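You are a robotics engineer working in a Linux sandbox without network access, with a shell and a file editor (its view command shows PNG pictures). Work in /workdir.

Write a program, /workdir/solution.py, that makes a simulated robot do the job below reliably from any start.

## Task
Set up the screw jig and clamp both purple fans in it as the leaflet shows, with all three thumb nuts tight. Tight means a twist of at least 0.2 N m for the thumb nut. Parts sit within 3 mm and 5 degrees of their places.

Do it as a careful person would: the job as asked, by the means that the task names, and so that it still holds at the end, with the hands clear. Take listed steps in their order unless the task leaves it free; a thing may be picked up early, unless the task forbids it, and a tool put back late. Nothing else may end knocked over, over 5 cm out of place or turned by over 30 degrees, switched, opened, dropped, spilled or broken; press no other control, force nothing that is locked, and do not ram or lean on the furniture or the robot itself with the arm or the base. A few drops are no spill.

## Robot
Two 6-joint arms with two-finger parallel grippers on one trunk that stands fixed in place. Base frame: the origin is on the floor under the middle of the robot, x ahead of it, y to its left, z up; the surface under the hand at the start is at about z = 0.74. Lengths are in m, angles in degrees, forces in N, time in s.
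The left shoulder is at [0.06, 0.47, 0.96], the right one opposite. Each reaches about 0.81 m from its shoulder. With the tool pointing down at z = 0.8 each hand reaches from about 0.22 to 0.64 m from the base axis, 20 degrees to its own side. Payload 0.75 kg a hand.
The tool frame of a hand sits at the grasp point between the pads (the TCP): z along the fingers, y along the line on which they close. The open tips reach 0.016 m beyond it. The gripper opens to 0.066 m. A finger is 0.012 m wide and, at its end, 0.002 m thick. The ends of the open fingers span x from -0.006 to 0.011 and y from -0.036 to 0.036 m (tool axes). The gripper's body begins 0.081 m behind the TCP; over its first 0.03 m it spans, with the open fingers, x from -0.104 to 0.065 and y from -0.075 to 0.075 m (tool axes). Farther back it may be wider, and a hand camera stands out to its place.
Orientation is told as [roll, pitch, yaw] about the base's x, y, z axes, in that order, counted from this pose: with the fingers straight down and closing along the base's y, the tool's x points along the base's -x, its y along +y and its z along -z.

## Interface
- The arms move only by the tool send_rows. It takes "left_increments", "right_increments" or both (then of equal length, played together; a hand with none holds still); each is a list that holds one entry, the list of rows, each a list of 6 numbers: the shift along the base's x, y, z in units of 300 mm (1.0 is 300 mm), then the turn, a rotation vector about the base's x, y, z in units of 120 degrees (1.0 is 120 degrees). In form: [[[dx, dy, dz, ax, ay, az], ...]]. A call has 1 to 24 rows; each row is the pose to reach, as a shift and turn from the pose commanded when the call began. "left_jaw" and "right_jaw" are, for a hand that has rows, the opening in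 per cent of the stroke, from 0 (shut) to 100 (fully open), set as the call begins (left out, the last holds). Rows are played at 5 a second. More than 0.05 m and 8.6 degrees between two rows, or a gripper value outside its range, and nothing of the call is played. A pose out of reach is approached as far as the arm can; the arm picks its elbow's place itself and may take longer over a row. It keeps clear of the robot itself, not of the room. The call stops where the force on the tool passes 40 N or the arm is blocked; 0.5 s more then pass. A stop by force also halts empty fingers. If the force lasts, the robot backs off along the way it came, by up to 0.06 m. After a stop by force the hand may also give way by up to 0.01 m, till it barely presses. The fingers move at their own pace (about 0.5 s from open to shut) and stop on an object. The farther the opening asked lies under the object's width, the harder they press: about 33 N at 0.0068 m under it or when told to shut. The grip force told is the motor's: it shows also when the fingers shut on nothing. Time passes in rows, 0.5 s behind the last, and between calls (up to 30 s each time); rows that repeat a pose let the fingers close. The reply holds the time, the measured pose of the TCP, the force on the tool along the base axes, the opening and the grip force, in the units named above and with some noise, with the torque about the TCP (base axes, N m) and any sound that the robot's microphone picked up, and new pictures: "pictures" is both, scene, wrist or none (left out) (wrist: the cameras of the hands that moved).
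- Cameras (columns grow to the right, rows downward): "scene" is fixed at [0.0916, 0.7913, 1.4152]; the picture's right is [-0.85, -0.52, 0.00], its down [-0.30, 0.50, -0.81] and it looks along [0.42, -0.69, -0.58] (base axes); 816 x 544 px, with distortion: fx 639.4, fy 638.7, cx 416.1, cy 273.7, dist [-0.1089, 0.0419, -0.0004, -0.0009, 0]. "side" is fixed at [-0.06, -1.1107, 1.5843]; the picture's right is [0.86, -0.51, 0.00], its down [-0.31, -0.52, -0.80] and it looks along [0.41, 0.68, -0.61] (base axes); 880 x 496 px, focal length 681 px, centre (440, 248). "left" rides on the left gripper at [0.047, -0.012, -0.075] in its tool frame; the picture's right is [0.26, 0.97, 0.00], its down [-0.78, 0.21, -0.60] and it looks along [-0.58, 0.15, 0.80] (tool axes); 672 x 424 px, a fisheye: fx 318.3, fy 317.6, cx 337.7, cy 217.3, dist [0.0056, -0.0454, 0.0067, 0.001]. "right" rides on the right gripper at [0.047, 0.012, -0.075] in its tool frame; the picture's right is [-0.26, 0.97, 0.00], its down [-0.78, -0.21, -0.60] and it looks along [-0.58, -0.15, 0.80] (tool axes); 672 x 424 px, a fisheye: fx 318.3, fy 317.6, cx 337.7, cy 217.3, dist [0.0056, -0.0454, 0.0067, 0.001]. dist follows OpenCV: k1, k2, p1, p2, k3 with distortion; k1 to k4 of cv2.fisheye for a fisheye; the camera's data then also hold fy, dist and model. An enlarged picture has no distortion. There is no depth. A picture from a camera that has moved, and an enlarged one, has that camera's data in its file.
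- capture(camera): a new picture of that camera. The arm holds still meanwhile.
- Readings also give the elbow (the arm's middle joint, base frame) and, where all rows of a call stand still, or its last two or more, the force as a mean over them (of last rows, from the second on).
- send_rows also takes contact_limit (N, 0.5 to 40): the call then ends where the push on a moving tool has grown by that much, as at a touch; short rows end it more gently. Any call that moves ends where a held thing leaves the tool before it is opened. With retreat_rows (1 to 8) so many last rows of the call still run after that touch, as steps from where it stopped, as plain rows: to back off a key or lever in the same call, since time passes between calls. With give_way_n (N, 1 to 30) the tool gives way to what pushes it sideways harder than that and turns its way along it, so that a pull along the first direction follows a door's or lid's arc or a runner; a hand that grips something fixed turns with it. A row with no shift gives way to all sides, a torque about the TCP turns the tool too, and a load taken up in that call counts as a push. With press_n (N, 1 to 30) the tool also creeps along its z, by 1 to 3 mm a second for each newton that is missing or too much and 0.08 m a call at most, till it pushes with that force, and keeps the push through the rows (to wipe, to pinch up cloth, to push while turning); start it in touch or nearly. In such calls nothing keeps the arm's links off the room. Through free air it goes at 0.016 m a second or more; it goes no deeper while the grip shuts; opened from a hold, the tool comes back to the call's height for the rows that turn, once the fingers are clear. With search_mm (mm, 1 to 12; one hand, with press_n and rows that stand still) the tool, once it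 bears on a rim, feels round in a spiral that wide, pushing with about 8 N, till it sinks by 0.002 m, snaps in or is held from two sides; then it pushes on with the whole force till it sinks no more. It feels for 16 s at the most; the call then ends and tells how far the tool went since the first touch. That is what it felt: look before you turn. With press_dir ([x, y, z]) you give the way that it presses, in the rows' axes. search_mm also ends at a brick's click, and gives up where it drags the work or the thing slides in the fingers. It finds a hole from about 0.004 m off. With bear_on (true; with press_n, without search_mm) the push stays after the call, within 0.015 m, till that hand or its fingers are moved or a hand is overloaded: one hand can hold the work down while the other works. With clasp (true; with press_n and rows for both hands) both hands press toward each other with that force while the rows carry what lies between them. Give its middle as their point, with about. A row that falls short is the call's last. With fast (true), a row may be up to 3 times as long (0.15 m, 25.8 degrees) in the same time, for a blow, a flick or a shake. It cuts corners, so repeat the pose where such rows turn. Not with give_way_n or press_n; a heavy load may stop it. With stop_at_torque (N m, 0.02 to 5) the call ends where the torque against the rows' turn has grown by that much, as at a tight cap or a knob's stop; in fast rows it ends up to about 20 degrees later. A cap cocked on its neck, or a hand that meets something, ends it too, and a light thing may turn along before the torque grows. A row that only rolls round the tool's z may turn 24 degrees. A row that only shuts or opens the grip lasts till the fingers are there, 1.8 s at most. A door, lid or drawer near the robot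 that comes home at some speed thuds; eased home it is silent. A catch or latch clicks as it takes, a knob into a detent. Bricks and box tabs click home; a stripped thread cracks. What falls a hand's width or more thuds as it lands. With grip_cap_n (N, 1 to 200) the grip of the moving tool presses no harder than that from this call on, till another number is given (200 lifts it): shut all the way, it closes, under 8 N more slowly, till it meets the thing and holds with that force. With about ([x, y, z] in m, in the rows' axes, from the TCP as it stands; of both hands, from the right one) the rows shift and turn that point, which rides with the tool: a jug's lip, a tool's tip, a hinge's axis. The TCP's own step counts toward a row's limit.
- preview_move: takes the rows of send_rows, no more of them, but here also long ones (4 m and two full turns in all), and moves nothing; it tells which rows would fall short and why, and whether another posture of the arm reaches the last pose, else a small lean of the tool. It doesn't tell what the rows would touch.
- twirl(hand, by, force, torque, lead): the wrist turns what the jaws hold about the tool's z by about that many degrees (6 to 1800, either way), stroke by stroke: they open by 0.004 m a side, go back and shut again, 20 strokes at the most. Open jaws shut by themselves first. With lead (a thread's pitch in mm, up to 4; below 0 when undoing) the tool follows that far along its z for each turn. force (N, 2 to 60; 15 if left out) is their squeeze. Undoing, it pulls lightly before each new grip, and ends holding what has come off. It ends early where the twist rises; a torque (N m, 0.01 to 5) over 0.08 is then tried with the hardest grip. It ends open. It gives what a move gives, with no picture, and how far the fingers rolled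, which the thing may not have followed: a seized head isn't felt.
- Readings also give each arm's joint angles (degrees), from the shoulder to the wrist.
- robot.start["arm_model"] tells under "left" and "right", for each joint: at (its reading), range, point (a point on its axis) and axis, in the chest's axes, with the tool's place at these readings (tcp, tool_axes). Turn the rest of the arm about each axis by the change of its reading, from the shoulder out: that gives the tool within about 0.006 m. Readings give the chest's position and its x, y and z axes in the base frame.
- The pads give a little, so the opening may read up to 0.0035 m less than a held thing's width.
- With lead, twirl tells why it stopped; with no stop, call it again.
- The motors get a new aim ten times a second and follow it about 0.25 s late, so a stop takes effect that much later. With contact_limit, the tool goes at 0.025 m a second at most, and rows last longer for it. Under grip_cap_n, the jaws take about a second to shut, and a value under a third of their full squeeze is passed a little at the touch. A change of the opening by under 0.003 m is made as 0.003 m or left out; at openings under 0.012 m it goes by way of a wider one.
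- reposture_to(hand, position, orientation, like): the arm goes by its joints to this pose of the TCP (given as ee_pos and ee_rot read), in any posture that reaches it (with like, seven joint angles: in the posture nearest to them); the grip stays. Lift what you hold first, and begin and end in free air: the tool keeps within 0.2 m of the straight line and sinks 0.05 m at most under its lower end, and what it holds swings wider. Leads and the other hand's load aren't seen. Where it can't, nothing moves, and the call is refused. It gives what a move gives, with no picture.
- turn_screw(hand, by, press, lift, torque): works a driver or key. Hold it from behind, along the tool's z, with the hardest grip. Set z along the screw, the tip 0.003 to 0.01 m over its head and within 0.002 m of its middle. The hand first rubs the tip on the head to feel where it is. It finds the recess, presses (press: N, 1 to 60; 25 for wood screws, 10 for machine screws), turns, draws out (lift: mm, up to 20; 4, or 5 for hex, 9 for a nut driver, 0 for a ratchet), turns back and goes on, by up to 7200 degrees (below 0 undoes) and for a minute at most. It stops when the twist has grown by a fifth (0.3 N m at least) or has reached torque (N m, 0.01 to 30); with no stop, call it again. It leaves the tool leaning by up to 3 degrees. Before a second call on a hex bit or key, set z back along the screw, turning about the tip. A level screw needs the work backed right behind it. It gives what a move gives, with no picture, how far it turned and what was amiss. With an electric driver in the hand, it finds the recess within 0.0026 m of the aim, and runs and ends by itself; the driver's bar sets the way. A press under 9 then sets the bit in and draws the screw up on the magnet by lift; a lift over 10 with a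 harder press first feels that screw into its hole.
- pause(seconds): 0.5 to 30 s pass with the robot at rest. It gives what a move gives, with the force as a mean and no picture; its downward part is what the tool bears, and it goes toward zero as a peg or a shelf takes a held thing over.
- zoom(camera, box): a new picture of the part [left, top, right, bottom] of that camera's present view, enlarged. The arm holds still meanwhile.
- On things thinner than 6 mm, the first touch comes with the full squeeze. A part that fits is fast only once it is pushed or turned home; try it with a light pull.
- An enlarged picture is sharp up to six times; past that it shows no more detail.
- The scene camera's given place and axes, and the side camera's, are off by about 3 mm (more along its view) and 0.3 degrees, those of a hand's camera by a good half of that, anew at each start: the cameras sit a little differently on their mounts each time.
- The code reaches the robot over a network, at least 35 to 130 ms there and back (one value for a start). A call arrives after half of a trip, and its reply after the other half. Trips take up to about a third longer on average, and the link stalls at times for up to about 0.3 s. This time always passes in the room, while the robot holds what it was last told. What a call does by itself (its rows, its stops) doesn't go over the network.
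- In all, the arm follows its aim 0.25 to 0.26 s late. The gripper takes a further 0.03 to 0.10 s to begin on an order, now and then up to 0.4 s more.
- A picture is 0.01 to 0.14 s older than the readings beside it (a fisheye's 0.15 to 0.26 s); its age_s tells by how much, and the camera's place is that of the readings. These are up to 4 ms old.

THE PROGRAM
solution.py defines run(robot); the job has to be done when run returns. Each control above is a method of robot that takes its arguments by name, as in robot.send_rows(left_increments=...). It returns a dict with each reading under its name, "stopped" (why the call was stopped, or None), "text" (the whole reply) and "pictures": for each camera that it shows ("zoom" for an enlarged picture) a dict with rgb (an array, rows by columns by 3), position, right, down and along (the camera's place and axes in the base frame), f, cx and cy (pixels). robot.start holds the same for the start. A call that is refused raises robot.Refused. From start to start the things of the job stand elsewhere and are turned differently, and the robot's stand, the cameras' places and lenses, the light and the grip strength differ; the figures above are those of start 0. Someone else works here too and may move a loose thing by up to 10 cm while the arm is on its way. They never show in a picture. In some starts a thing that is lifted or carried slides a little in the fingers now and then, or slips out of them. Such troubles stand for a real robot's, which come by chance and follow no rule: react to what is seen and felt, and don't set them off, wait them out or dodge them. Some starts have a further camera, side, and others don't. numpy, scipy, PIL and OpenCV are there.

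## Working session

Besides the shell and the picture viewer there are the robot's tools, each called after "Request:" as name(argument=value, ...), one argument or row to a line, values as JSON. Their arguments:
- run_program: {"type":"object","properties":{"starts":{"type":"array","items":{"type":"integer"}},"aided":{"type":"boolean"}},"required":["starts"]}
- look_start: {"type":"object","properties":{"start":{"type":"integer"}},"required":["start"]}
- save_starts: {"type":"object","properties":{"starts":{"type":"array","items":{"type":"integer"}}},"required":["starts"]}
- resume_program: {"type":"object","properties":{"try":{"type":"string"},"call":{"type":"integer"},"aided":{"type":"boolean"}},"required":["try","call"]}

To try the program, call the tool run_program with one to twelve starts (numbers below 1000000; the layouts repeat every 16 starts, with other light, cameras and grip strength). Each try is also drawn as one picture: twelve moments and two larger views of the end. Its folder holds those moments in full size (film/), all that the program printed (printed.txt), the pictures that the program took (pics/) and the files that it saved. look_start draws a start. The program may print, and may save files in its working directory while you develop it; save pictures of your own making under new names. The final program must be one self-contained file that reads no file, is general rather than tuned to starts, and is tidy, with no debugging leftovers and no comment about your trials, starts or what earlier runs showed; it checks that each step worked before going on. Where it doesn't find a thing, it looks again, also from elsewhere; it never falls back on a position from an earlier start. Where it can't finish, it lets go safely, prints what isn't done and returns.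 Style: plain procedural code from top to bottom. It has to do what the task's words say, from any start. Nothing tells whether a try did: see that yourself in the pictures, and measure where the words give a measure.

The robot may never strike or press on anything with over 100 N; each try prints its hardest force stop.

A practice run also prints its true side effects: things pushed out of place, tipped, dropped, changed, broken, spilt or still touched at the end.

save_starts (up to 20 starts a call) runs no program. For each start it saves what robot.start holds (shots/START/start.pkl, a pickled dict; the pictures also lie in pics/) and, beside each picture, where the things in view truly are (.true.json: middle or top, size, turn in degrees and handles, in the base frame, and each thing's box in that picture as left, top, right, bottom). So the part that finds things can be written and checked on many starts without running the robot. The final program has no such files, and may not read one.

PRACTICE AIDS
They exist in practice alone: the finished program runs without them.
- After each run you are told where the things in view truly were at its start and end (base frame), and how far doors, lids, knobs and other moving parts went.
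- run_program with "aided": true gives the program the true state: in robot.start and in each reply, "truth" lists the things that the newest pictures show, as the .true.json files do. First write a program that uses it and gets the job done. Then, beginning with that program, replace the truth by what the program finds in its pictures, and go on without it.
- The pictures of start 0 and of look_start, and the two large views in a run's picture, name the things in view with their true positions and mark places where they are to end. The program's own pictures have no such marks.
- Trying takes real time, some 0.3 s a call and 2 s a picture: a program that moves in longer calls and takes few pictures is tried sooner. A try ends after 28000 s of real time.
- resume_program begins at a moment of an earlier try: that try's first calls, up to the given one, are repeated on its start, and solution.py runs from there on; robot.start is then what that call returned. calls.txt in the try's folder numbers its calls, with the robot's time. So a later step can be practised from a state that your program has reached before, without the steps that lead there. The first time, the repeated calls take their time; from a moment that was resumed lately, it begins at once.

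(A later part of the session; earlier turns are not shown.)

```bash
cd /workdir && cat src/10_geometry.py src/20_shapes.py
```

```text
"""Sets up the screw jig and clamps both fans in it, in the order of the leaflet.

Lengths are in millimetres and poses are 4 x 4 matrices. Both arms are calibrated against the
jig plate. Every part is then located with a hand camera, picked, measured again in the fingers,
put in its place and checked there.
"""
import itertools

import cv2
import numpy as np
from scipy import ndimage
from scipy.spatial import ConvexHull
from scipy.spatial.transform import Rotation

# ---------------------------------------------------------------- poses

UP = np.array([0.0, 0.0, 1.0])
norm = np.linalg.norm


def make_pose(axes, place):
    pose = np.eye(4)
    pose[:3, :3], pose[:3, 3] = axes, place
    return pose


def shift(x, y, z):
    return make_pose(np.eye(3), (x, y, z))


def turn(axis, degrees):
    """A turn about x, y or z."""
    i, j = {'x': (1, 2), 'y': (2, 0), 'z': (0, 1)}[axis]
    pose = np.eye(4)
    pose[i, i] = pose[j, j] = np.cos(np.radians(degrees))
    pose[j, i] = np.sin(np.radians(degrees))
    pose[i, j] = -pose[j, i]
    return pose


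def invert(pose):
    return make_pose(pose[:3, :3].T, -pose[:3, 3] @ pose[:3, :3])


def apply(pose, points):
    return np.asarray(points, float) @ pose[:3, :3].T + pose[:3, 3]


def from_twist(twist, centre=np.zeros(3)):
    """The motion that turns about centre by twist[3:] (degrees) and shifts by twist[:3]."""
    axes = Rotation.from_rotvec(twist[3:], degrees=True).as_matrix()
    return make_pose(axes, twist[:3] + centre - axes @ centre)


def to_twist(motion, centre=np.zeros(3)):
    return np.r_[apply(motion, centre) - centre, Rotation.from_matrix(motion[:3, :3]).as_rotvec(degrees=True)]


def difference(goal, pose):
    """The shift and turn, in the room's axes, that bring pose to goal."""
    return to_twist(goal @ invert(pose), pose[:3, 3])


def frame_rates(frames, point):
    """How a point shifts and turns with a twist of each of the frames that carry it."""
    axes = np.array([frame[:3, :3].T for frame in frames])
    levers = point - np.array([frame[:3, 3] for frame in frames])[:, None]
    return np.block([[axes, 0 * axes], [np.radians(np.cross(axes, levers)), axes]]).reshape(-1, 6).T


def angle_between(a, b):
    return np.degrees(np.arccos(np.clip(a @ b / norm(a) / norm(b), -1, 1)))


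def bearing(vector):
    return np.degrees(np.arctan2(vector[1], vector[0]))


def wrap(degrees):
    return (degrees + 180) % 360 - 180


# ---------------------------------------------------------------- shapes
# A shape is a union of convex solids. Each row of its 'edges' holds a point, the edge's
# direction, the normals of the two faces that meet there, and the edge's sort.

SOFT, SHARP, PRINTED = 0, 1, 2
SIDES = 64


def box(xs, ys, zs):
    return np.array(list(itertools.product(xs, ys, zs)), float)


def lathe(profile, x=0, y=0):
    """A round solid from (radius, height) pairs."""
    a = np.arange(SIDES) * 2 * np.pi / SIDES
    return np.vstack([np.c_[x + r * np.cos(a), y + r * np.sin(a), np.full(SIDES, z)] for r, z in profile])


def post(x, y, radius, height):
    return lathe([(radius, 0), (radius, height - 1), (radius - 1, height)], x, y)


def rounded_bar(xs, half_width, z0, z1, radius):
    a = (np.arange(SIDES) + 0.5) * 2 * np.pi / SIDES
    y = radius * np.cos(a) + np.sign(np.cos(a)) * (half_width - radius)
    z = radius * np.sin(a) + np.where(np.sin(a) > 0, z1 - radius, z0 + radius)
    return np.vstack([np.c_[np.full(SIDES, x), y, z] for x in xs])


def stroke(corners, sort=SHARP, facing=1):
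    """Marks along a chain of points on a level face."""
    a, b = np.array(corners[:-1], float), np.array(corners[1:], float)
    return np.c_[a, b, np.tile([0, 0, facing, 0, 0, facing, sort], (len(a), 1))]


def circle(x, y, z, radius, sort=SHARP, facing=1):
    points = lathe([(radius, z)], x, y)
    return stroke(np.vstack([points, points[:1]]), sort, facing)


def bores(places, height):
    return [circle(x, y, z, r, facing=f) for x, y, r in places for z, f in ((0, -1), (height, 1))]


def hull_edges(points):
    hull = ConvexHull(points)
    face, k = np.divmod(np.arange(hull.simplices.size), 3)
    other = hull.neighbors[face, k]
    n1, n2 = hull.equations[face, :3], hull.equations[other, :3]
    bend = (n1 * n2).sum(1)
    ends = [points[hull.simplices[face, (k + i) % 3]] for i in (1, 2)]
    return np.c_[ends[0], ends[1], n1, n2, bend < 0.8][(face < other) & (bend < 0.99999)]


def sample_edges(edges, step):
    length = norm(edges[:, 3:6] - edges[:, :3], axis=1)
    count = np.ceil(length / step).astype(int)
    share = np.concatenate([(np.arange(n) + 0.5) / n for n in count])[:, None]
    rows = np.repeat(edges, count, axis=0)
    along = rows[:, 3:6] - rows[:, :3]
    return np.c_[rows[:, :3] + share * along, along / np.repeat(length, count)[:, None], rows[:, 6:]]


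def depth_outside(planes, points):
    """How far the points lie outside a solid (below zero: inside)."""
    return (points @ planes[:, :3].T + planes[:, 3]).max(-1)


def make_shape(colour, solids, marks=(), step=0.5):
    coarse = [solid[::4] if len(solid) > SIDES else solid for solid in solids]
    planes = [np.unique(ConvexHull(solid).equations.round(5), axis=0) for solid in coarse]
    edges = [sample_edges(mark, step) for mark in marks]
    for i, solid in enumerate(solids):
        rows = sample_edges(hull_edges(solid), step)
        for other in planes[:i] + planes[i + 1:]:
            rows = rows[depth_outside(other, rows[:, :3]) > 0.05]
        edges.append(rows)
    edges = np.vstack(edges)
    corners = np.vstack(coarse)
    cloud = np.vstack([corners] + [sample_edges(hull_edges(solid), 3)[:, :3] for solid in coarse])
    cloud = cloud[np.unique((cloud / 1.5).round(), axis=0, return_index=True)[1]]
    low, high = corners.min(0), corners.max(0)
    return {'colour': colour, 'planes': planes, 'cloud': cloud, 'low': low, 'high': high,
            'edges': edges[np.random.default_rng(0).permutation(len(edges))],
            'middle': (low + high) / 2, 'radius': norm(corners - (low + high) / 2, axis=1).max(),
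            'balls': [(solid.mean(0), norm(solid - solid.mean(0), axis=1).max()) for solid in coarse]}


def plate_shape():
    solids = [box((-145, 145), (-125, 125), (-16, 0)), post(0, 55, 4, 64.7), post(0, 69, 2, 49.5)]
    marks = []
    for side in (-1, 1):
        solids += [post(118 * side, -61.5, 4, 57), post(37.8 * side, -61.5, 3, 12),
                   post(86.2 * side, -61.5, 3, 12), post(75 * side, -96.5, 3, 12)]
        x = 62.1 * side + 0.35
        marks += [circle(24.7 * side, 92.3, 0, 6.3), circle(99.3 * side, 92.3, 0, 6.3), circle(x, 55, 0, 44.7, PRINTED),
                  stroke([(x - 17.9, 12, 0), (x - 17.9, -87, 0), (x + 17.9, -87, 0), (x + 17.9, 12, 0)], PRINTED)]
    return make_shape('white', solids, marks, 1)


def fan_shape():
    """The head's middle is the origin; the handle lies along -x."""
    solids = [lathe([(44.5, 1.2), (45.8, 2.3), (46.3, 4), (45.8, 5.7), (44.5, 6.8)]),
              lathe([(42.4, 0), (41.5, 22), (40.5, 30), (38.5, 35), (31, 40), (15.2, 42.2)]),
              rounded_bar((-123.4, -38), 18, 6.1, 32.1, 6.2), rounded_bar((-143, -123.4), 16.6, 13, 23, 4)]
    marks = [circle(-116.7, y, 32.1, 0.5, PRINTED) for y in (-10.5, 10.5)]
    marks += [circle(0, 0, 42.2, 15.2), stroke([(-57.4, -3, 32.1), (-57.4, 3, 32.1)], PRINTED)]
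    return make_shape('purple', solids, marks, 1)


def finger_shape(side):
    """The inner face of the tip lies at y = 0."""
    def section(z, xs, ys):
        return box(xs, np.multiply(ys, side), (z,))
    knuckle = section(-36.5, (-20, 19), (4.9, 24.3))
    root = section(-49.5, (-30, 30), (6, 26))
    shape = make_shape('black', [np.vstack([section(15.5, (-1.5, 8.35), (-0.24, 1.36)), knuckle]),
                                 np.vstack([knuckle, root, section(-60, (-29, 28), (6, 26))]),
                                 box((-21, 21), (6 * side, 26 * side), (-80, -60))])
    return dict(shape, edges=shape['edges'][shape['edges'][:, 2] > -22])


def palm_shape(side):
    """Rail, wrist and the two blocks that stand out from the hand."""
    return make_shape('black', [box((-24, 24), (-76, 76), (-106, -78)), box((-32, 32), (-28, 28), (-215, -106)),
                                box((24, 66), (-12 * side - 14, -12 * side + 14), (-100, -73)),
                                box((-112, -32), (-23, 23), (-142, -96))], step=20)


SHAPES = {
    'plate': plate_shape(),
    'leaflet': make_shape('white', [np.vstack([box((0, 290), (-210, 210), (0,)), box((144,), (-210, 210), (272,))])], step=20),
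    'rack': make_shape('blue', [box((-87.5, 87.5), (-35, 35), (0, 12))], step=1),
    'pin': make_shape('white', [lathe([(4.8, 0), (6, 1.2), (6, 38.8), (4.8, 40)])]),
    'saddle': make_shape('orange', [box((-30, -18.7), (-11, 11), (0, 17.6)), box((18.7, 30), (-11, 11), (0, 17.6)),
                                    box((-18.7, 18.7), (-11, 11), (0, 5.5))],
                         bores([(-24.2, 0, 3.35), (24.2, 0, 3.35)], 17.6)),
    'tail stop': make_shape('yellow', [box((-90, 90), (-8, 8), (0, 19.6))], bores([(-75, 0, 3.4), (75, 0, 3.4)], 19.6)),
    'fan': fan_shape(),
    'sleeve': make_shape('white', [lathe([(10, 0), (10, 32.5)])]),
    'bridge': make_shape('blue', [box((-133, 133), (-15, 15), (0, 10))],
                         bores([(x * s, 0, r) for x, r in ((118, 4.3), (72.5, 4.6), (51.5, 4.6)) for s in (-1, 1)], 10)),
    'bush': make_shape('brass', [lathe([(3.9, 0), (4.4, 0.5), (4.4, 9.5)]), lathe([(7.5, 9.5), (7.5, 19.5)])],
                       [circle(0, 0, 19.5, 4.95)]),
    'clamp bar': make_shape('red', [box((-80, 80), (-21, 21), (0, 8))], bores([(0, 0, 4.5), (0, 14, 2.7), (0, -14, 2.7)], 8)),
    'nut': make_shape('black', [lathe([(9, 0), (9, 6.8)]), lathe([(14.15, 6.8), (14.15, 18)])], [circle(0, 0, 18, 4.3)]),
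    'finger+': finger_shape(1), 'finger-': finger_shape(-1),
    'left palm': palm_shape(1), 'right palm': palm_shape(-1),
}


def thing_at(kind, pose):
    return {'kind': kind, 'pose': pose}


def middle(thing):
    return apply(thing['pose'], SHAPES[thing['kind']]['middle'])


def hand_things(hand, tool, gap):
    return [thing_at('finger+', tool @ shift(0, gap / 2, 0)), thing_at('finger-', tool @ shift(0, -gap / 2, 0)),
            thing_at(hand + ' palm', tool)]


def clearance(movers, things, enough=15.0):
    """The least distance between two groups of things, up to enough."""
    least = enough
    for mover, thing in itertools.product(movers, things):
        if norm(middle(mover) - middle(thing)) > SHAPES[mover['kind']]['radius'] + SHAPES[thing['kind']]['radius'] + least:
            continue
        for a, b in ((mover, thing), (thing, mover)):
            shape = SHAPES[b['kind']]
            points = apply(invert(b['pose']) @ a['pose'], SHAPES[a['kind']]['cloud'])
            points = points[((points > shape['low'] - least) & (points < shape['high'] + least)).all(1)]
            if len(points):
                least = min(least, *(depth_outside(planes, points).min() for planes in shape['planes']))
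        if least < 0:
            break
    return least


def first_hit(eye, points, things, swell=-0.3):
    """Where the lines of sight to the points first meet a thing: 0 at the eye, 1 at the point."""
    nearest = np.full(len(points), np.inf)
    for thing in things:
        shape, inward = SHAPES[thing['kind']], invert(thing['pose'])
        start = apply(inward, eye)
        rays = apply(inward, points) - start
        units = rays / norm(rays, axis=1)[:, None]
        for planes, (centre, radius) in zip(shape['planes'], shape['balls']):
            ahead = units @ (centre - start)
            close = np.flatnonzero(((centre - start) ** 2).sum() - np.maximum(ahead, 0) ** 2 < (radius + 1) ** 2)
            if len(close):
                rate = rays[close] @ planes[:, :3].T + 1e-12
                cross = (swell - planes[:, :3] @ start - planes[:, 3]) / rate
                enter, leave = np.where(rate < 0, cross, 0).max(1), np.where(rate > 0, cross, np.inf).min(1)
                nearest[close] = np.minimum(nearest[close], np.where(enter < leave, enter, np.inf))
    return nearest
```

```bash
cd /workdir && cat src/30_vision.py src/40_arms.py
```

```text
# ---------------------------------------------------------------- fitting shapes to pictures
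# A view is a picture with its camera's pose in the room and the hand's own shapes.

HUES = {'red': (-20, 13, 0.28), 'orange': (10, 43, 0.28), 'yellow': (36, 72, 0.2), 'brass': (24, 122, 0.26),
        'blue': (204, 238, 0.25), 'purple': (248, 315, 0.16), 'table': (135, 182, 0.24)}
RANDOM = np.random.default_rng(0)


def project(view, points):
    x, y, z = np.moveaxis(apply(invert(view['pose']), points), -1, 0)
    if view.get('model') == 'fisheye':
        radius = np.hypot(x, y) + 1e-9
        off_axis = np.minimum(np.arctan2(radius, z), 1.3)
        scale = off_axis * np.polyval([*view['dist'][3::-1], 1], off_axis ** 2) / radius
    else:
        scale = 1 / np.maximum(z, 1)
    return np.stack([x * scale * view['f'] + view['cx'], y * scale * view.get('fy', view['f']) + view['cy']], -1)


def sight_lines(view, pixels):
    """Unit vectors in the room's axes."""
    flat = (pixels - np.array([view['cx'], view['cy']])) / [view['f'], view.get('fy', view['f'])]
    radius = norm(flat, axis=-1, keepdims=True) + 1e-9
    off_axis = np.arctan(radius)
    if view.get('model') == 'fisheye':
        for _ in range(8):
            off_axis = np.minimum(radius / np.polyval([*view['dist'][3::-1], 1], off_axis ** 2), 1.3)
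    return np.concatenate([flat / radius * np.sin(off_axis), np.cos(off_axis)], -1) @ view['pose'][:3, :3].T


def on_level(view, pixels, height):
    eye, lines = view['pose'][:3, 3], sight_lines(view, pixels)
    return eye + lines * (height - eye[2]) / np.minimum(lines[..., 2:], -0.01)


def in_picture(view, pixels):
    inside = ((pixels > 4) & (pixels < np.array(view['rgb'].shape[1::-1]) - 5)).all(-1)
    if view.get('model') == 'fisheye':
        inside &= norm(pixels - [view['cx'], view['cy']], axis=-1) < 0.98 * view['f']
    return inside


def lookup(image, pixels):
    columns = np.clip(pixels[..., 0] + 0.5, 0, image.shape[1] - 1).astype(int)
    return image[np.clip(pixels[..., 1] + 0.5, 0, image.shape[0] - 1).astype(int), columns]


def tint(view, colour):
    """For each pixel, how far it has this colour (0 to 1)."""
    def above(values, limit, width):
        return np.clip((values - limit) / width + 0.5, 0, 1)
    smooth = cv2.GaussianBlur(view['rgb'].astype(np.float32) / 255, (0, 0), 0.8)
    hue, saturation, value = cv2.split(cv2.cvtColor(smooth, cv2.COLOR_RGB2HSV))
    if colour == 'white':
        return above(-saturation, -0.21, 0.08) * above(value, 0.33, 0.12)
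    if colour == 'black':
        return above(-saturation * value, -0.065, 0.03) * above(-value, -0.55, 0.1)
    low, high, least = HUES[colour]
    off = np.abs(wrap(hue - (low + high) / 2))
    return above(-off, (low - high) / 2, 6) * above(saturation + 0.5 * np.maximum(value - 0.85, 0), least, 0.08)


def pixel_rates(view, points):
    """The points' pixels, and how these change as the points move along x, y and z."""
    pixels = project(view, points)
    return pixels, np.stack([(project(view, points + 0.01 * axis) - pixels) / 0.01 for axis in np.eye(3)], -1)


def outline(view, things, others, spacing=3):
    """The edges of the things that the view should show: point, direction, way out of the silhouette, sort."""
    eye, rows = view['pose'][:3, 3], []
    for thing in things:
        edges, axes = SHAPES[thing['kind']]['edges'], thing['pose'][:3, :3]
        to_eye = apply(invert(thing['pose']), eye) - edges[:, :3]
        front1, front2 = (edges[:, 6:9] * to_eye).sum(1) > 0, (edges[:, 9:12] * to_eye).sum(1) > 0
        shown = (front1 != front2) | (front1 & (edges[:, 12] != SOFT))
        edges, contour = edges[shown], (front1 != front2)[shown, None]
        outward = contour * (edges[:, 6:9] + edges[:, 9:12]) @ axes.T
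        rows.append(np.c_[apply(thing['pose'], edges[:, :3]), edges[:, 3:6] @ axes.T, outward, edges[:, 12]])
    rows = np.vstack(rows)
    rows = rows[np.argsort(~rows[:, 6:9].any(1), kind='stable')]
    pixels = project(view, rows[:, :3])
    kept = np.flatnonzero(in_picture(view, pixels))
    rows = rows[kept[np.unique(pixels[kept] // spacing @ [1, 1000], return_index=True)[1]]]
    hiders = [other for other in view['hand'] if all(other is not thing for thing in things)]
    rows = rows[(first_hit(eye, rows[:, :3], things + others) > 1) & (first_hit(eye, rows[:, :3], hiders, 0.7) > 1)]
    across = np.cross(rows[:, 3:6], rows[:, :3] - eye)
    across *= (np.sign((across * rows[:, 6:9]).sum(1)) / (norm(across, axis=1) + 1e-9))[:, None]
    rows[:, 6:9] = across * np.isinf(first_hit(eye, rows[:, :3] + 0.8 * across, things))[:, None]
    return rows


def linearise(view, rows, centre, basis):
    """Pixels, normals and silhouette sides of the edges, and how the pixels follow each twist of the basis."""
    pixels, rates = pixel_rates(view, rows[:, :3])
    normals = np.einsum('nij,nj->ni', rates, rows[:, 3:6])[:, ::-1] * [-1, 1]
    normals /= norm(normals, axis=1)[:, None] + 1e-9
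    sides = np.sign(np.einsum('ni,nij,nj->n', normals, rates, rows[:, 6:9]))
    motions = basis[:3].T + np.cross(np.radians(basis[3:].T), (rows[:, :3] - centre)[:, None])
    return pixels, normals, sides, np.einsum('nij,nkj->nik', rates, motions)


def moved(things, motion):
    return [thing_at(thing['kind'], motion @ thing['pose']) for thing in things]


def cue_maps(view, colour, low, high, scale):
    """Directed edge strength and colour slope in a part of the picture."""
    crop = cv2.resize(view['rgb'][low[1]:high[1], low[0]:high[0]], None, fx=scale, fy=scale, interpolation=cv2.INTER_AREA)
    smooth = cv2.GaussianBlur(np.sqrt(crop.astype(np.float32) + 12) * 20, (0, 0), 0.8)
    gx, gy = cv2.Sobel(smooth, cv2.CV_32F, 1, 0) / 8, cv2.Sobel(smooth, cv2.CV_32F, 0, 1) / 8
    cos2, sin2 = (gx * gx - gy * gy).mean(2), (2 * gx * gy).mean(2)
    strength = 3 * (np.hypot(cos2, sin2) + 25)
    share = tint({'rgb': crop}, colour)
    return cv2.merge([cos2 / strength, sin2 / strength,
                      cv2.Sobel(share, cv2.CV_32F, 1, 0) / -8, cv2.Sobel(share, cv2.CV_32F, 0, 1) / -8])


def search(view, things, others, centre, basis):
    """A random search that narrows down on the best agreement of edges and colour."""
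    guess, spread, maps = np.zeros(basis.shape[1]), np.eye(basis.shape[1]), None
    for step in range(9):
        motion = from_twist(basis @ guess, centre)
        if step % 3 == 0:
            rows = outline(view, moved(things, motion), others)
            rows, drawn_at = rows[RANDOM.permutation(len(rows))[:240]], motion
        if len(rows) < 8:
            break
        now = motion @ invert(drawn_at)
        edges = np.c_[apply(now, rows[:, :3]), rows[:, 3:6] @ now[:3, :3].T, rows[:, 6:9] @ now[:3, :3].T]
        pixels, normals, sides, rates = linearise(view, edges, apply(motion, centre), basis)
        doubt = np.sqrt(np.mean(np.einsum('ni,nik,kl,njl,nj->n', normals, rates, spread, rates, normals)))
        if maps is None:
            low = np.maximum(pixels.min(0) - 4 * doubt - 15, 0).astype(int)
            scale = min(1, max(0.3, 9 / doubt))
            maps = cue_maps(view, SHAPES[things[0]['kind']]['colour'], low, (pixels.max(0) + 4 * doubt + 15).astype(int), scale)
        blur = np.clip(0.45 * doubt * scale, 0.7, 12)
        weights = np.c_[normals[:, 0] ** 2 - normals[:, 1] ** 2, 2 * normals.prod(1), normals * sides[:, None]]
        tries = RANDOM.standard_normal((600, len(guess))) @ np.linalg.cholesky(spread).T
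        tries[0] = 0
        places = (pixels - low + 0.5 + np.tensordot(tries, rates, (1, 2))) * scale - 0.5
        places = places.astype(np.float32)
        cues = cv2.remap(cv2.GaussianBlur(maps, (0, 0), blur), places[..., 0], places[..., 1], cv2.INTER_LINEAR)
        scores = cues.reshape(600, -1) @ weights.ravel() * (1 + blur) / len(rows) - 0.004 * ((guess + tries) ** 2).sum(1)
        best = tries[np.argsort(-scores)[:20]]
        guess = guess + best[0]
        spread = 0.6 * (best - best[0]).T @ (best - best[0]) / 20 + 0.05 * spread
    return guess


def edge_offsets(view, pixels, normals, printed, reach):
    """How far along each normal the nearest clear edge or printed line lies, and how clear it is."""
    steps = np.arange(-2 * reach - 8, 2 * reach + 9) / 2
    profiles = 0
    for side in (-1, 0, 1):
        places = (pixels + side * normals[:, ::-1] * [1, -1])[:, None] + steps[:, None] * normals[:, None]
        places = places.astype(np.float32)
        profiles = profiles + cv2.remap(view['rgb'], places[..., 0], places[..., 1], cv2.INTER_LINEAR,
                                        borderMode=cv2.BORDER_REPLICATE) / 3
    grey = profiles.mean(2)
    ridge = 6 * ndimage.gaussian_filter1d(grey, 2, 1, 2) - np.abs(ndimage.gaussian_filter1d(grey, 2, 1, 1))
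    slope = 2 * np.sqrt((ndimage.gaussian_filter1d(profiles, 1.4, 1, 1) ** 2).mean(2))
    strength = np.where(printed[:, None], ridge, slope)
    before, here, after = strength[:, 5:-7], strength[:, 6:-6], strength[:, 7:-5]
    scores = ((here >= before) & (here > after) & (here > 2.5)) * np.sqrt(np.abs(here)) * np.exp(-(steps[6:-6] / reach) ** 2)
    pick = np.arange(len(pixels)), scores.argmax(1)
    a, b, c = before[pick], here[pick], after[pick]
    return steps[6:-6][pick[1]] + 0.25 * (a - c) / np.minimum(a - 2 * b + c, -1e-6), (scores[pick] > 0) * b * b / (b * b + 36)


def doubt_about(thing, frame, sigmas):
    """The covariance of a thing's twist, from six standard deviations along and about a frame's axes."""
    columns = frame_rates([frame], middle(thing)) * sigmas
    return columns @ columns.T


def fit(view, things, others, doubt):
    """Moves the things together, within the doubt about the first one, till their edges lie on the picture's."""
    centre, basis = middle(things[0]), np.linalg.cholesky(doubt + 1e-8 * np.eye(6))
    guess = search(view, things, others, centre, basis)
    result = {'motion': np.eye(4), 'share': 0.0, 'count': 0, 'surprise': 0.0}
    for reach in (6, 4, 3, 2, 2):
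        motion = from_twist(basis @ guess, centre)
        rows = outline(view, moved(things, motion), others)
        if len(rows) < 8:
            return result
        pixels, normals, _, rates = linearise(view, rows, apply(motion, centre), basis)
        offsets, clear = edge_offsets(view, pixels, normals, rows[:, 9] == PRINTED, reach)
        rates, change = np.einsum('ni,nik->nk', normals, rates), np.zeros(6)
        for width in np.array([0.7, 0.5, 0.35, 0.35]) * reach:
            weights = clear / (1 + ((offsets - rates @ change) / width) ** 2) ** 2
            knowledge = rates.T @ (rates * weights[:, None])
            change = np.linalg.solve(knowledge + np.eye(6), rates.T @ (weights * offsets) - guess)
        guess = guess + change
    agree = (np.abs(offsets - rates @ change) < 1) & (clear > 0.2)
    motion = from_twist(basis @ guess, centre)
    return {'motion': motion, 'share': agree.mean(), 'count': agree.sum(), 'surprise': norm(guess),
            'centre': apply(motion, centre), 'covariance': basis @ np.linalg.inv(knowledge + np.eye(6)) @ basis.T}


def overlap(view, thing, others):
    """How well the thing's silhouette matches its colour in the picture, and how much of it is in view."""
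    shape, eye = SHAPES[thing['kind']], view['pose'][:3, 3]
    corners = project(view, apply(thing['pose'], shape['cloud']))
    low, high = corners.min(0), corners.max(0)
    rim = 3 + 0.15 * (high - low).min()
    pixels = np.stack(np.meshgrid(*np.linspace(low - rim, high + rim, 48).T), -1).reshape(-1, 2)
    points = eye + sight_lines(view, pixels)
    own = first_hit(eye, points, [thing], 0)
    covered = np.isfinite(own)
    free = in_picture(view, pixels) & np.isinf(first_hit(eye, points, view['hand'], 1))
    if (covered & free).sum() < 20:
        return 0.0, 0.0
    alike = [other for other in others if SHAPES[other['kind']]['colour'] == shape['colour']]
    free &= np.where(covered, first_hit(eye, points, others) >= own, np.isinf(first_hit(eye, points, alike, 1)))
    near = ndimage.binary_dilation(covered.reshape(48, 48), iterations=5).ravel()
    coloured = lookup(tint(view, shape['colour']), pixels) > 0.5
    match = (covered & coloured & free).sum() / max(1, ((covered | coloured & near) & free).sum())
    return match, (covered & free).sum() / covered.sum()



def best_fit(view, things, others, doubt, enough=0.8, tries=3):
    results = []
    while len(results) < tries and not any(result['share'] > enough for result in results):
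        results.append(fit(view, things, others, doubt))
    return max(results, key=lambda result: result['share'] * result['count'])

# ---------------------------------------------------------------- the arms and their errors
# An arm's errors are a twist for each of its seven frames, a local twist of the tool, and the
# flex of each joint under the hand's weight. A Kalman filter learns them from the plate.

HANDS = ('left', 'right')
SIDE = {'left': 1, 'right': -1}
ARMS = {hand: {} for hand in HANDS}
JOINT_AXES = 'zyyxyx'
JOINT_COLUMNS = [6 * i + 3 + 'xyz'.index(axis) for i, axis in enumerate(JOINT_AXES)]
LIMITS = np.array([(-170, 170), (-95, 69), (-85, 85), (-168, 168), (-100, 120), (-168, 168)]).T
FLANGE = shift(200, 0, 0) @ turn('y', 90)
LINKS = [np.eye(4), shift(59.55, 0, 300), shift(300, 0, 0), np.eye(4), np.eye(4), FLANGE]
UPPER_ARM, FOREARM, ELBOW_SET = np.hypot(59.55, 300), 300, np.degrees(np.arctan2(59.55, 300))
DOWN = np.diag([-1.0, 1, -1, 1])
LOCAL, FLEX = slice(42, 48), slice(48, 54)
LOCAL_DOUBT = np.array([0.4, 0.4, 0.4, 0.08, 0.08, 0.08])


def shoulder_of(hand):
    return shift(60, 470 * SIDE[hand], 960)


def chain(base, links, joints):
    frames = [base]
    for axis, link, angle in zip(JOINT_AXES, links, joints):
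        frames.append(frames[-1] @ turn(axis, angle) @ link)
    return frames


def joint_rates(frames, point):
    return frame_rates(frames, point)[:, JOINT_COLUMNS]


def read_frames(hand, joints):
    """The arm as its motors tell it."""
    return chain(shoulder_of(hand), LINKS, joints)


def joint_loads(hand, joints):
    frames = read_frames(hand, joints)
    return -joint_rates(frames, apply(frames[6], (0, 0, -100)))[2] / 5


def true_frames(hand, joints):
    arm = ARMS[hand]
    return chain(arm['base'], arm['links'], joints + arm['errors'][FLEX] * joint_loads(hand, joints))


def set_errors(hand, errors):
    twists = [from_twist(twist) for twist in errors[:48].reshape(8, 6)]
    links = [link @ twist for link, twist in zip(LINKS, twists[1:])]
    links[5] = links[5] @ twists[7]
    ARMS[hand].update(errors=errors, base=shoulder_of(hand) @ twists[0], links=links)


def forget_errors(hand):
    doubts = np.r_[20, 20, 4, 0.3, 0.3, 0, np.tile([1, 1, 1, 0.15, 0.15, 0.15], 5), 1.5, 1.5, 1.5, 0.3, 0.3, 0.3,
                   LOCAL_DOUBT, 0, 0.5, 0.5, 0.5, 0.5, 0]
    doubts[JOINT_COLUMNS] = 2.5
    ARMS[hand]['doubt'] = np.diag(doubts ** 2)
    set_errors(hand, np.zeros(54))


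def error_rates(hand, joints, point):
    frames = true_frames(hand, joints)
    rates = frame_rates(frames + frames[6:], point)
    return np.c_[rates, rates[:, JOINT_COLUMNS] * joint_loads(hand, joints)]


def tool_doubt(hand, joints, point):
    rates = error_rates(hand, joints, point)
    return rates @ ARMS[hand]['doubt'] @ rates.T


def fade_local_error(hand, travel):
    """What was learnt at one posture counts for less after the joints have travelled."""
    arm, keep = ARMS[hand], np.ones(54)
    keep[LOCAL] = np.exp(-travel / 30)
    arm['doubt'] = arm['doubt'] * np.outer(keep, keep)
    arm['doubt'][LOCAL, LOCAL] += np.diag((1 - keep[LOCAL] ** 2) * LOCAL_DOUBT ** 2)
    set_errors(hand, arm['errors'] * keep)


def learn_errors(hand, joints, tool, point, covariance):
    """Takes in a measured pose of the tool; the covariance is that of its twist about the point."""
    arm = ARMS[hand]
    before, doubt = arm['errors'], arm['doubt']
    for _ in range(4):
        rates = error_rates(hand, joints, point)
        miss = to_twist(tool @ invert(true_frames(hand, joints)[6]), point)
        gain = doubt @ rates.T @ np.linalg.inv(rates @ doubt @ rates.T + covariance)
        set_errors(hand, before + gain @ (miss + rates @ (arm['errors'] - before)))
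    doubt = doubt - gain @ rates @ doubt
    arm['doubt'] = (doubt + doubt.T) / 2


def ideal_joints(tool):
    """The joints of an arm without errors for a pose counted from its shoulder, and the wrist's distance."""
    wrist = tool[:3, 3] - 200 * tool[:3, 2]
    reach = norm(wrist)
    bend = np.arccos(np.clip((reach ** 2 - UPPER_ARM ** 2 - FOREARM ** 2) / (2 * UPPER_ARM * FOREARM), -1, 1))
    lean = np.arctan2(norm(wrist[:2]), wrist[2]) - np.arctan2(FOREARM * np.sin(bend), UPPER_ARM + FOREARM * np.cos(bend))
    joints = [bearing(wrist), np.degrees(lean) - ELBOW_SET, np.degrees(bend) + ELBOW_SET - 90]
    rest = (turn('z', joints[0]) @ turn('y', joints[1] + joints[2]))[:3, :3].T @ tool[:3, :3] @ FLANGE[:3, :3].T
    wrist_joints = np.arctan2([rest[1, 0], norm(rest[0, 1:]), rest[0, 1]], [-rest[2, 0], rest[0, 0], rest[0, 2]])
    return np.r_[joints, np.degrees(wrist_joints)], reach


def rough_joints(hand, tool):
    arm = ARMS[hand]
    joints, reach = ideal_joints(invert(arm['base']) @ tool)
    joints[1:] -= arm['errors'][JOINT_COLUMNS[1:]]
    return joints, reach


def joints_for(hand, tool):
    """The readings at which the tool truly has this pose."""
    joints = rough_joints(hand, tool)[0]
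    for _ in range(3):
        frames = true_frames(hand, joints)
        rates = joint_rates(frames, frames[6][:3, 3])
        joints = joints + np.linalg.solve(rates.T @ rates + 0.002 * np.eye(6), rates.T @ difference(tool, frames[6]))
    return joints


def read_pose(hand, reply):
    axes = Rotation.from_euler('xyz', reply[hand + '_ee_rot'], degrees=True).as_matrix()
    return make_pose(axes, np.multiply(reply[hand + '_ee_pos'], 1000)) @ DOWN


def read_joints(hand, reply):
    """The joint angles, refined by the readings of the tool and the elbow."""
    told, side = reply[hand + '_joint angles'], -SIDE[hand]
    joints = np.array([side * told[0], told[1], told[3] - 90, side * told[4], told[5], side * told[6]])
    frames = read_frames(hand, joints)
    elbow = frames[2][:3, 3]
    rates = np.vstack([joint_rates(frames, frames[6][:3, 3]), joint_rates(frames, elbow)[:3] * [1, 1, 0, 0, 0, 0], np.eye(6)])
    misses = np.r_[difference(read_pose(hand, reply), frames[6]), np.multiply(reply[hand + '_elbow'], 1000) - elbow, np.zeros(6)]
    weights = 1 / np.repeat([0.1, 0.04, 0.1, 0.04, 0.04], 3)
    return joints + np.linalg.lstsq(rates * weights[:, None], misses * weights, rcond=None)[0]
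```

```bash
cd /workdir && cat src/50_motion.py src/60_scene.py
```

```text
# ---------------------------------------------------------------- moving
# A joint trails its aim by a lag that depends on the way it last moved. The aims allow for
# these lags, and for a trim that takes up whatever error the readings still show.

WORLD = {}
STROKE = 66
ROW_UNITS = np.repeat([300, 120], 3)
LAGS_ON, LAGS_BACK = (-0.12, 0.21, 0, -0.08, -0.05, -0.12), (0.12, 1.4, 0.6, 0.08, 0.25, 0.14)
TURN_BACK = np.array([0.08, 0.3, 0.15, 0.1, 0.1, 0.1])
SIDEWAYS = np.array([1, 1, 0, 0, 0, 1])


def take_readings(reply):
    for hand, arm in ARMS.items():
        if hand + '_joint angles' in reply:
            joints = read_joints(hand, reply)
            fade_local_error(hand, norm(joints - arm.get('joints', joints)))
            arm.update(joints=joints, gap=1000 * reply[hand + '_grip_width'], force=np.array(reply[hand + '_ft_force']))


def command(control, **arguments):
    reply = getattr(WORLD['robot'], control)(**arguments)
    take_readings(reply)
    return reply


def tool_of(hand):
    return true_frames(hand, ARMS[hand]['joints'])[6]


def aim_for(hand, joints, way):
    lags = np.where(way > 0, LAGS_ON, LAGS_BACK)
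    lags[1] *= joint_loads(hand, joints)[1]
    pose = read_frames(hand, joints - lags)[6]
    return from_twist(ARMS[hand]['trim'], pose[:3, 3]) @ pose


def guess_aim(hand):
    """At the start and after a stop, only the readings tell what the arm aims at."""
    arm = ARMS[hand]
    arm.update(trim=np.zeros(6), way=np.ones(6))
    arm['aim'] = aim_for(hand, arm['joints'], arm['way'])


def poses_between(first, last, length, angle=8):
    twist = difference(last, first)
    count = int(max(norm(twist[:3]) / length, norm(twist[3:]) / angle)) + 1
    return [from_twist(twist * (i + 1) / count, first[:3, 3]) @ first for i in range(count)]


def play(hand, aims, **options):
    """Sends aims as rows. Tells whether all of them were played."""
    arm = ARMS[hand]
    for first in range(0, len(aims), 20):
        rows = [(difference(aim, arm['aim']) / ROW_UNITS).tolist() for aim in aims[first:first + 20]]
        stopped = command('send_rows', **{hand + '_increments': [rows]}, **options)['stopped']
        arm['aim'] = aims[first:first + 20][-1]
        if stopped or 'press_n' in options:
            guess_aim(hand)
        if stopped:
            return False
    return True


def joint_steps(hand, first, last, pace):
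    """Even steps of the joints in which the tool goes about pace millimetres or 7 degrees at most."""
    poses = [read_frames(hand, joints)[6] for joints in np.linspace(first, last, 5)]
    twists = np.array([difference(b, a) for a, b in zip(poses, poses[1:])])
    count = int(4 * max(norm(twists[:, :3], axis=1).max() / pace, norm(twists[:, 3:], axis=1).max() / 7)) + 1
    return list(np.linspace(first, last, count + 1)[1:])


def follow(hand, path, pace=40, learn=1, **options):
    """Moves through a list of joint readings. learn tells which parts of the miss at the end go into the trim."""
    arm = ARMS[hand]
    aims, last, furthest = [arm['aim']], arm['joints'], arm['joints']
    for goal in path:
        for step in joint_steps(hand, last, goal, pace):
            arm['way'] = np.where((step - furthest) * arm['way'] < -TURN_BACK, -arm['way'], arm['way'])
            furthest = np.where((step - furthest) * arm['way'] > 0, step, furthest)
            aims += poses_between(aims[-1], aim_for(hand, step, arm['way']), 49, 8.4)
        last = goal
    if not play(hand, aims[1:] + aims[-1:], **options):
        return False
    if arm['way'][1] > 0:
        reached = arm['joints'] + np.eye(6)[1] * (last[1] - furthest[1])
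        miss = difference(read_frames(hand, last)[6], read_frames(hand, reached)[6])
        arm['trim'] = arm['trim'] + np.clip(miss * np.repeat([0.75, 0.5], 3) * learn, -8, 8)
    return True


def line_to(hand, goal, start=None):
    """Joints along the straight way to a pose of the tool."""
    return [joints_for(hand, pose) for pose in poses_between(tool_of(hand) if start is None else start, goal, 15, 6)]


def set_gap(hand, gap, **options):
    play(hand, [ARMS[hand]['aim']], **{hand + '_jaw': 100 * min(gap, STROKE) / STROKE}, **options)


# ---------------------------------------------------------------- looking

def placed(view):
    """The view with its camera and fingers where the arm's present errors put them."""
    tool = true_frames(view['owner'], view['joints'])[6]
    return dict(view, tool=tool, pose=tool @ ARMS[view['owner']]['mount'], hand=hand_things(view['owner'], tool, view['gap'])[:2])


def view_of(hand, picture):
    return placed(dict(picture, owner=hand, joints=ARMS[hand]['joints'], gap=ARMS[hand]['gap']))


def look(hand):
    return view_of(hand, command('capture', camera=hand)['pictures'][hand])


def find_mount(hand, picture):
    """Corrects the camera's place on the hand by where it sees the fingers."""
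    arm = ARMS[hand]
    given = make_pose(np.array([picture['right'], picture['down'], picture['along']]).T, np.multiply(picture['position'], 1000))
    mount = from_twist(to_twist(invert(read_frames(hand, arm['joints'])[6]) @ given))
    fingers = hand_things(hand, np.eye(4), arm['gap'])[:2]
    best = best_fit(dict(picture, pose=mount, hand=[]), fingers, [], doubt_about(fingers[0], mount, (2, 2, 2, 0.03, 0.03, 0.03)))
    arm['mount'] = invert(best['motion']) @ mount
    return best['share'] > 0.5


def wake_up(robot):
    WORLD.update(robot=robot)
    for hand in HANDS:
        ARMS[hand].clear()
        forget_errors(hand)
    take_readings(robot.start)
    for hand in HANDS:
        guess_aim(hand)
        find_mount(hand, robot.start['pictures'][hand])

# ---------------------------------------------------------------- what stands where
# WORLD holds the plate's pose, the leaflet, the loose things and the parts that are in place.
# A loose thing has a rest: its pose over a level frame on the ground below its middle.

TABLE, PLATE_TOP = 740, 758
WORKPLACE, CELL = np.array([(120, -720), (850, 720)]), 5
LYING = turn('y', 90)
COUNTS = {'pin': 4, 'saddle': 2, 'tail stop': 1, 'fan': 2, 'sleeve': 2, 'bridge': 1, 'bush': 4, 'clamp bar': 1, 'nut': 3}


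def resting(kind, axes=np.eye(4)):
    points = apply(axes, SHAPES[kind]['cloud'])
    return shift(*-(points.min(0) + points.max(0))[:2] / 2, -points[:, 2].min()) @ axes


RESTS = {kind: [resting(kind)] for kind in [*COUNTS, 'rack']}
RESTS['fan'] = [resting('fan', turn('y', -3.7))]
for round_kind in ('pin', 'sleeve', 'bush'):
    RESTS[round_kind].append(resting(round_kind, LYING))


def level(pose, height):
    return shift(*pose[:2, 3], height) @ turn('z', bearing(pose[:3, 0]))


def loose_thing(kind, rest, ground):
    return {'kind': kind, 'pose': ground @ rest, 'rest': rest, 'height': ground[2, 3]}


def ground_of(thing):
    return level(thing['pose'] @ invert(thing['rest']), thing['height'])


def plate():
    return thing_at('plate', WORLD['plate'])


def seated():
    return moved(WORLD['seated'], WORLD['plate'])


def everything(*but):
    return [thing for thing in [plate(), *seated(), *WORLD['fixed'], *WORLD['loose']] if all(thing is not other for other in but)]


def held_things(hand, tool):
    held = ARMS[hand].get('held')
    return moved([held], tool) if held else []


def covered_by(view, things, swell):
    """The pixels that the things cover."""
    size = view['rgb'].shape[1::-1]
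    pixels = np.stack(np.meshgrid(*(np.arange(1.5, n, 4) for n in size)), -1)
    eye = view['pose'][:3, 3]
    hits = np.isfinite(first_hit(eye, eye + sight_lines(view, pixels.reshape(-1, 2)), things, swell))
    hits = hits.reshape(pixels.shape[:2]) | ~in_picture(view, pixels)
    return cv2.resize(hits.astype(np.float32), size) > 0.2


def scan(views, grid, height, inside, outside):
    """Of a grid of x, y and yaw, the level frame whose inside points look whitest and whose outside ones least so."""
    x, y, yaw = (values.reshape(-1, 1) for values in np.meshgrid(*grid))
    local = np.vstack([inside, outside])
    flat = (local[:, 0] + 1j * local[:, 1]) * np.exp(1j * np.radians(yaw)) + x + 1j * y
    points = np.stack([flat.real, flat.imag, 0 * x + local[:, 2] + height], -1)
    scores = 0
    for view in views:
        votes = (tint(view, 'white') - 0.5) * ~covered_by(view, view['hand'], 1)
        scores = scores + lookup(votes, project(view, points))
    weights = np.r_[np.full(len(inside), 1 / len(inside)), np.full(len(outside), -1 / len(outside))]
    best = np.argmax(scores @ weights)
    return shift(x[best, 0], y[best, 0], height) @ turn('z', yaw[best, 0])


def by_plate_in_view(views, pose):
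    return sorted(views, key=lambda view: -len(outline(view, [thing_at('plate', pose)], [], 6)))


def spot_plate(views):
    """Finds the plate anywhere on the table: the view that shows it best, its pose there and the fit."""
    inside = box(np.linspace(-125, 125, 5), np.linspace(-105, 105, 4), (0,))
    outside = np.vstack([box((-170, 170), (-100, -35, 35, 100), (-18,)), box((-120, -40, 40, 120), (-150, 150), (-18,))])
    seed = scan(views, (np.arange(300, 700, 20), np.arange(-300, 301, 20), np.arange(0, 180, 10)), PLATE_TOP, inside, outside)
    for view in by_plate_in_view(views, seed)[:3] * 2:
        for yaw in (0, 180, 90, 270):
            guess = thing_at('plate', seed @ turn('z', yaw))
            doubt = doubt_about(guess, view['tool'], (5, 5, 5, 2.5, 2.5, 2.5)) + doubt_about(guess, seed, (12, 12, 1, 0, 0, 4))
            result = fit(view, [guess], moved(WORLD['seated'], guess['pose']), doubt)
            if result['share'] > 0.78 and result['count'] > 200:
                return view, result['motion'] @ guess['pose'], result
    return None


def learn_from_plate(view, seen, result):
    back = WORLD['plate'] @ invert(seen)
    covariance = 9 * result['covariance'] + np.diag([0.05, 0.05, 0.05, 0.01, 0.01, 0.01]) ** 2
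    learn_errors(view['owner'], view['joints'], back @ view['tool'], apply(back, result['centre']), covariance)


def lock_on_plate(view, least=100):
    """Corrects the arm's errors by where the view shows the plate. Tells whether it could."""
    view, hand = placed(view), view['owner']
    doubt = 4 * tool_doubt(hand, view['joints'], middle(plate())) + doubt_about(plate(), view['tool'], (0.5, 0.5, 0.5, 0.1, 0.1, 0.1))
    result = best_fit(view, [plate()], seated() + WORLD['loose'] + held_things(hand, view['tool']), doubt)
    good = result['share'] > 0.65 and result['count'] >= least
    say('  lock', hand, good, result['share'], result['count'], result['surprise'], to_twist(result['motion'], view['tool'][:3, 3]))
    if good:
        learn_from_plate(view, result['motion'] @ WORLD['plate'], result)
    return good


def spot_leaflet(views):
    """The leaflet's lower part shows white against the table. Its frame lies under the middle of its foot."""
    def on_card(across, up):
        return box((0,), across, up) @ np.array([[0, 0, 0], [0, 1, 0], [0.468, 0, 0.884]])
    inside = np.vstack([on_card(np.linspace(-195, 195, 8), (12, 60)), on_card((-198, 198), (110, 160))])
    outside = np.vstack([box((-18,), np.linspace(-190, 190, 10), (0,)), on_card((-228, 228), (10, 50, 90, 130))])
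    x, y = WORLD['plate'][:2, 3]
    pose = scan(views, (x + np.arange(130, 400, 15), y + np.arange(-240, 241, 20), np.arange(-45, 46, 5)), TABLE, inside, outside)
    fine = np.linspace(-1, 1, 9)
    pose = scan(views, (pose[0, 3] + 16 * fine, pose[1, 3] + 24 * fine, bearing(pose[:3, 0]) + 6 * fine), TABLE, inside, outside)
    return thing_at('leaflet', pose)


def patches(view):
    """The patches of a part's colour in the workplace: distance, colour and pixels."""
    fixed = covered_by(view, WORLD['fixed'], 8) | covered_by(view, view['hand'] + held_things(view['owner'], view['tool']), 1)
    jig = covered_by(view, [plate()], 3)
    ground = (tint(view, 'table') > 0.5) | jig
    found = []
    for colour in {SHAPES[kind]['colour'] for kind in RESTS}:
        mask = (tint(view, colour) > 0.5) & ~fixed & ~(jig & (colour in ('white', 'black')))
        mask = cv2.morphologyEx(mask.astype(np.uint8), cv2.MORPH_CLOSE, np.ones((3, 3)))
        count, labels, stats, centres = cv2.connectedComponentsWithStats(cv2.morphologyEx(mask, cv2.MORPH_OPEN, np.ones((2, 2))))
        for label in np.flatnonzero(stats[1:, cv2.CC_STAT_AREA] > 30) + 1:
            place = on_level(view, centres[label], TABLE + 10)
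            distance = norm(place - view['pose'][:3, 3])
            if (place[:2] < WORKPLACE[0]).any() or (place[:2] > WORKPLACE[1]).any() or distance > 560:
                continue
            patch = (labels == label).astype(np.uint8)
            ring = (cv2.dilate(patch, np.ones((11, 11))) > cv2.dilate(patch, np.ones((5, 5)))) & ~fixed
            if ring.any() and ground[ring].mean() > 0.5:
                cut = (cv2.dilate(patch, np.ones((5, 5))).astype(bool) & fixed).any()
                found.append((distance + 300 * cut, colour, np.argwhere(patch)[:, ::-1].astype(float)))
    return found


def ground_height(place):
    return PLATE_TOP if (np.abs(apply(invert(WORLD['plate']), place)[:2]) < (145, 125)).all() else TABLE


def refit(view, thing, sigmas, others):
    """A loose thing where the view shows it, the fit, and how well it matches."""
    ground = ground_of(thing)
    guess = dict(thing, pose=ground @ thing['rest'])
    result = best_fit(view, [guess], others, doubt_about(guess, ground, sigmas), 0.65, 2)
    guess['pose'] = result['motion'] @ guess['pose']
    return dict(guess, pose=ground_of(guess) @ thing['rest']), result, overlap(view, guess, others)


def identify(view, colour, pixels):
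    """The part that best explains a patch of colour, if any does."""
    best, best_score, others = None, 1.15, everything()
    height = ground_height(on_level(view, pixels.mean(0), PLATE_TOP + 8))
    area = cv2.contourArea(cv2.convexHull(pixels.astype(np.float32)))
    for kind in (kind for kind in RESTS if SHAPES[kind]['colour'] == colour):
        for rest in RESTS[kind]:
            size = np.ptp(apply(rest, SHAPES[kind]['cloud']), axis=0)
            flat = on_level(view, pixels, height + 0.6 * size[2])[:, :2]
            axis = np.linalg.eigh(np.cov(flat.T))[1]
            centre = axis @ ((flat @ axis).min(0) + (flat @ axis).max(0)) / 2
            for yaw in (0, 180) if kind == 'fan' or rest is RESTS['bush'][1] else (0,):
                guess = loose_thing(kind, rest, shift(*centre, height) @ turn('z', bearing(axis[:, 1]) + yaw))
                outer = cv2.convexHull(project(view, apply(guess['pose'], SHAPES[kind]['cloud'])).astype(np.float32))
                if not 0.45 < area / cv2.contourArea(outer) < 1.7:
                    continue
                thing, result, (match, shown) = refit(view, guess, (2 + size[0] / 25, 2 + size[1] / 25, 1.5, 0.3, 0.3, 5), others)
                score = match + 0.7 * result['share'] - 0.1 * (rest is not RESTS[kind][0])
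                if score > best_score and shown > 0.7 and match > 0.62:
                    best, best_score = thing, score
    return best


def notice(views):
    """Adds the things that the views show and that are not known yet, the nearest first."""
    found = [(rank, view, colour, pixels) for view in views for rank, colour, pixels in patches(view)]
    for _, view, colour, pixels in sorted(found, key=lambda patch: patch[0]):
        eye = view['pose'][:3, 3]
        hues = ('yellow', 'brass', 'orange') if colour in ('yellow', 'brass', 'orange') else (colour,)
        known = [thing for thing in seated() + WORLD['loose'] if SHAPES[thing['kind']]['colour'] in hues
                 or (thing['kind'] in ('fan', 'rack') and colour in ('white', 'black'))]
        if np.isfinite(first_hit(eye, eye + sight_lines(view, pixels[::1 + len(pixels) // 60]), known, 5)).mean() > 0.6:
            continue
        thing = identify(view, colour, pixels)
        if thing and clearance([thing], WORLD['loose'] + seated(), 1) > -2:
            WORLD['loose'].append(thing)
            say('  noticed', thing['kind'], middle(thing))


def map_table(views):
    """A grid over the workplace that tells where the table is."""
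    x, y = np.meshgrid(*(np.arange(low, high, CELL) for low, high in WORKPLACE.T))
    points, bare = np.stack([x, y, 0 * x + TABLE], -1), np.zeros(x.shape, bool)
    for view in views:
        pixels = project(view, points)
        bare |= (lookup(tint(view, 'table'), pixels) > 0.5) & in_picture(view, pixels)
    labels = ndimage.label(ndimage.binary_opening(bare, iterations=2))[0]
    cells = np.argwhere(labels == 1 + np.bincount(labels.ravel())[1:].argmax())[:, ::-1].astype(np.int32)
    top = cv2.fillConvexPoly(np.zeros(x.shape, np.uint8), cv2.convexHull(cells), 1) > 0
    near = np.zeros(x.shape, bool)
    for thing in WORLD['loose']:
        shape = SHAPES[thing['kind']]
        local = apply(invert(thing['pose']), points)
        near |= ((local > shape['low'] - 30) & (local < shape['high'] + 30)).all(-1)
    return top & (bare | near)
```

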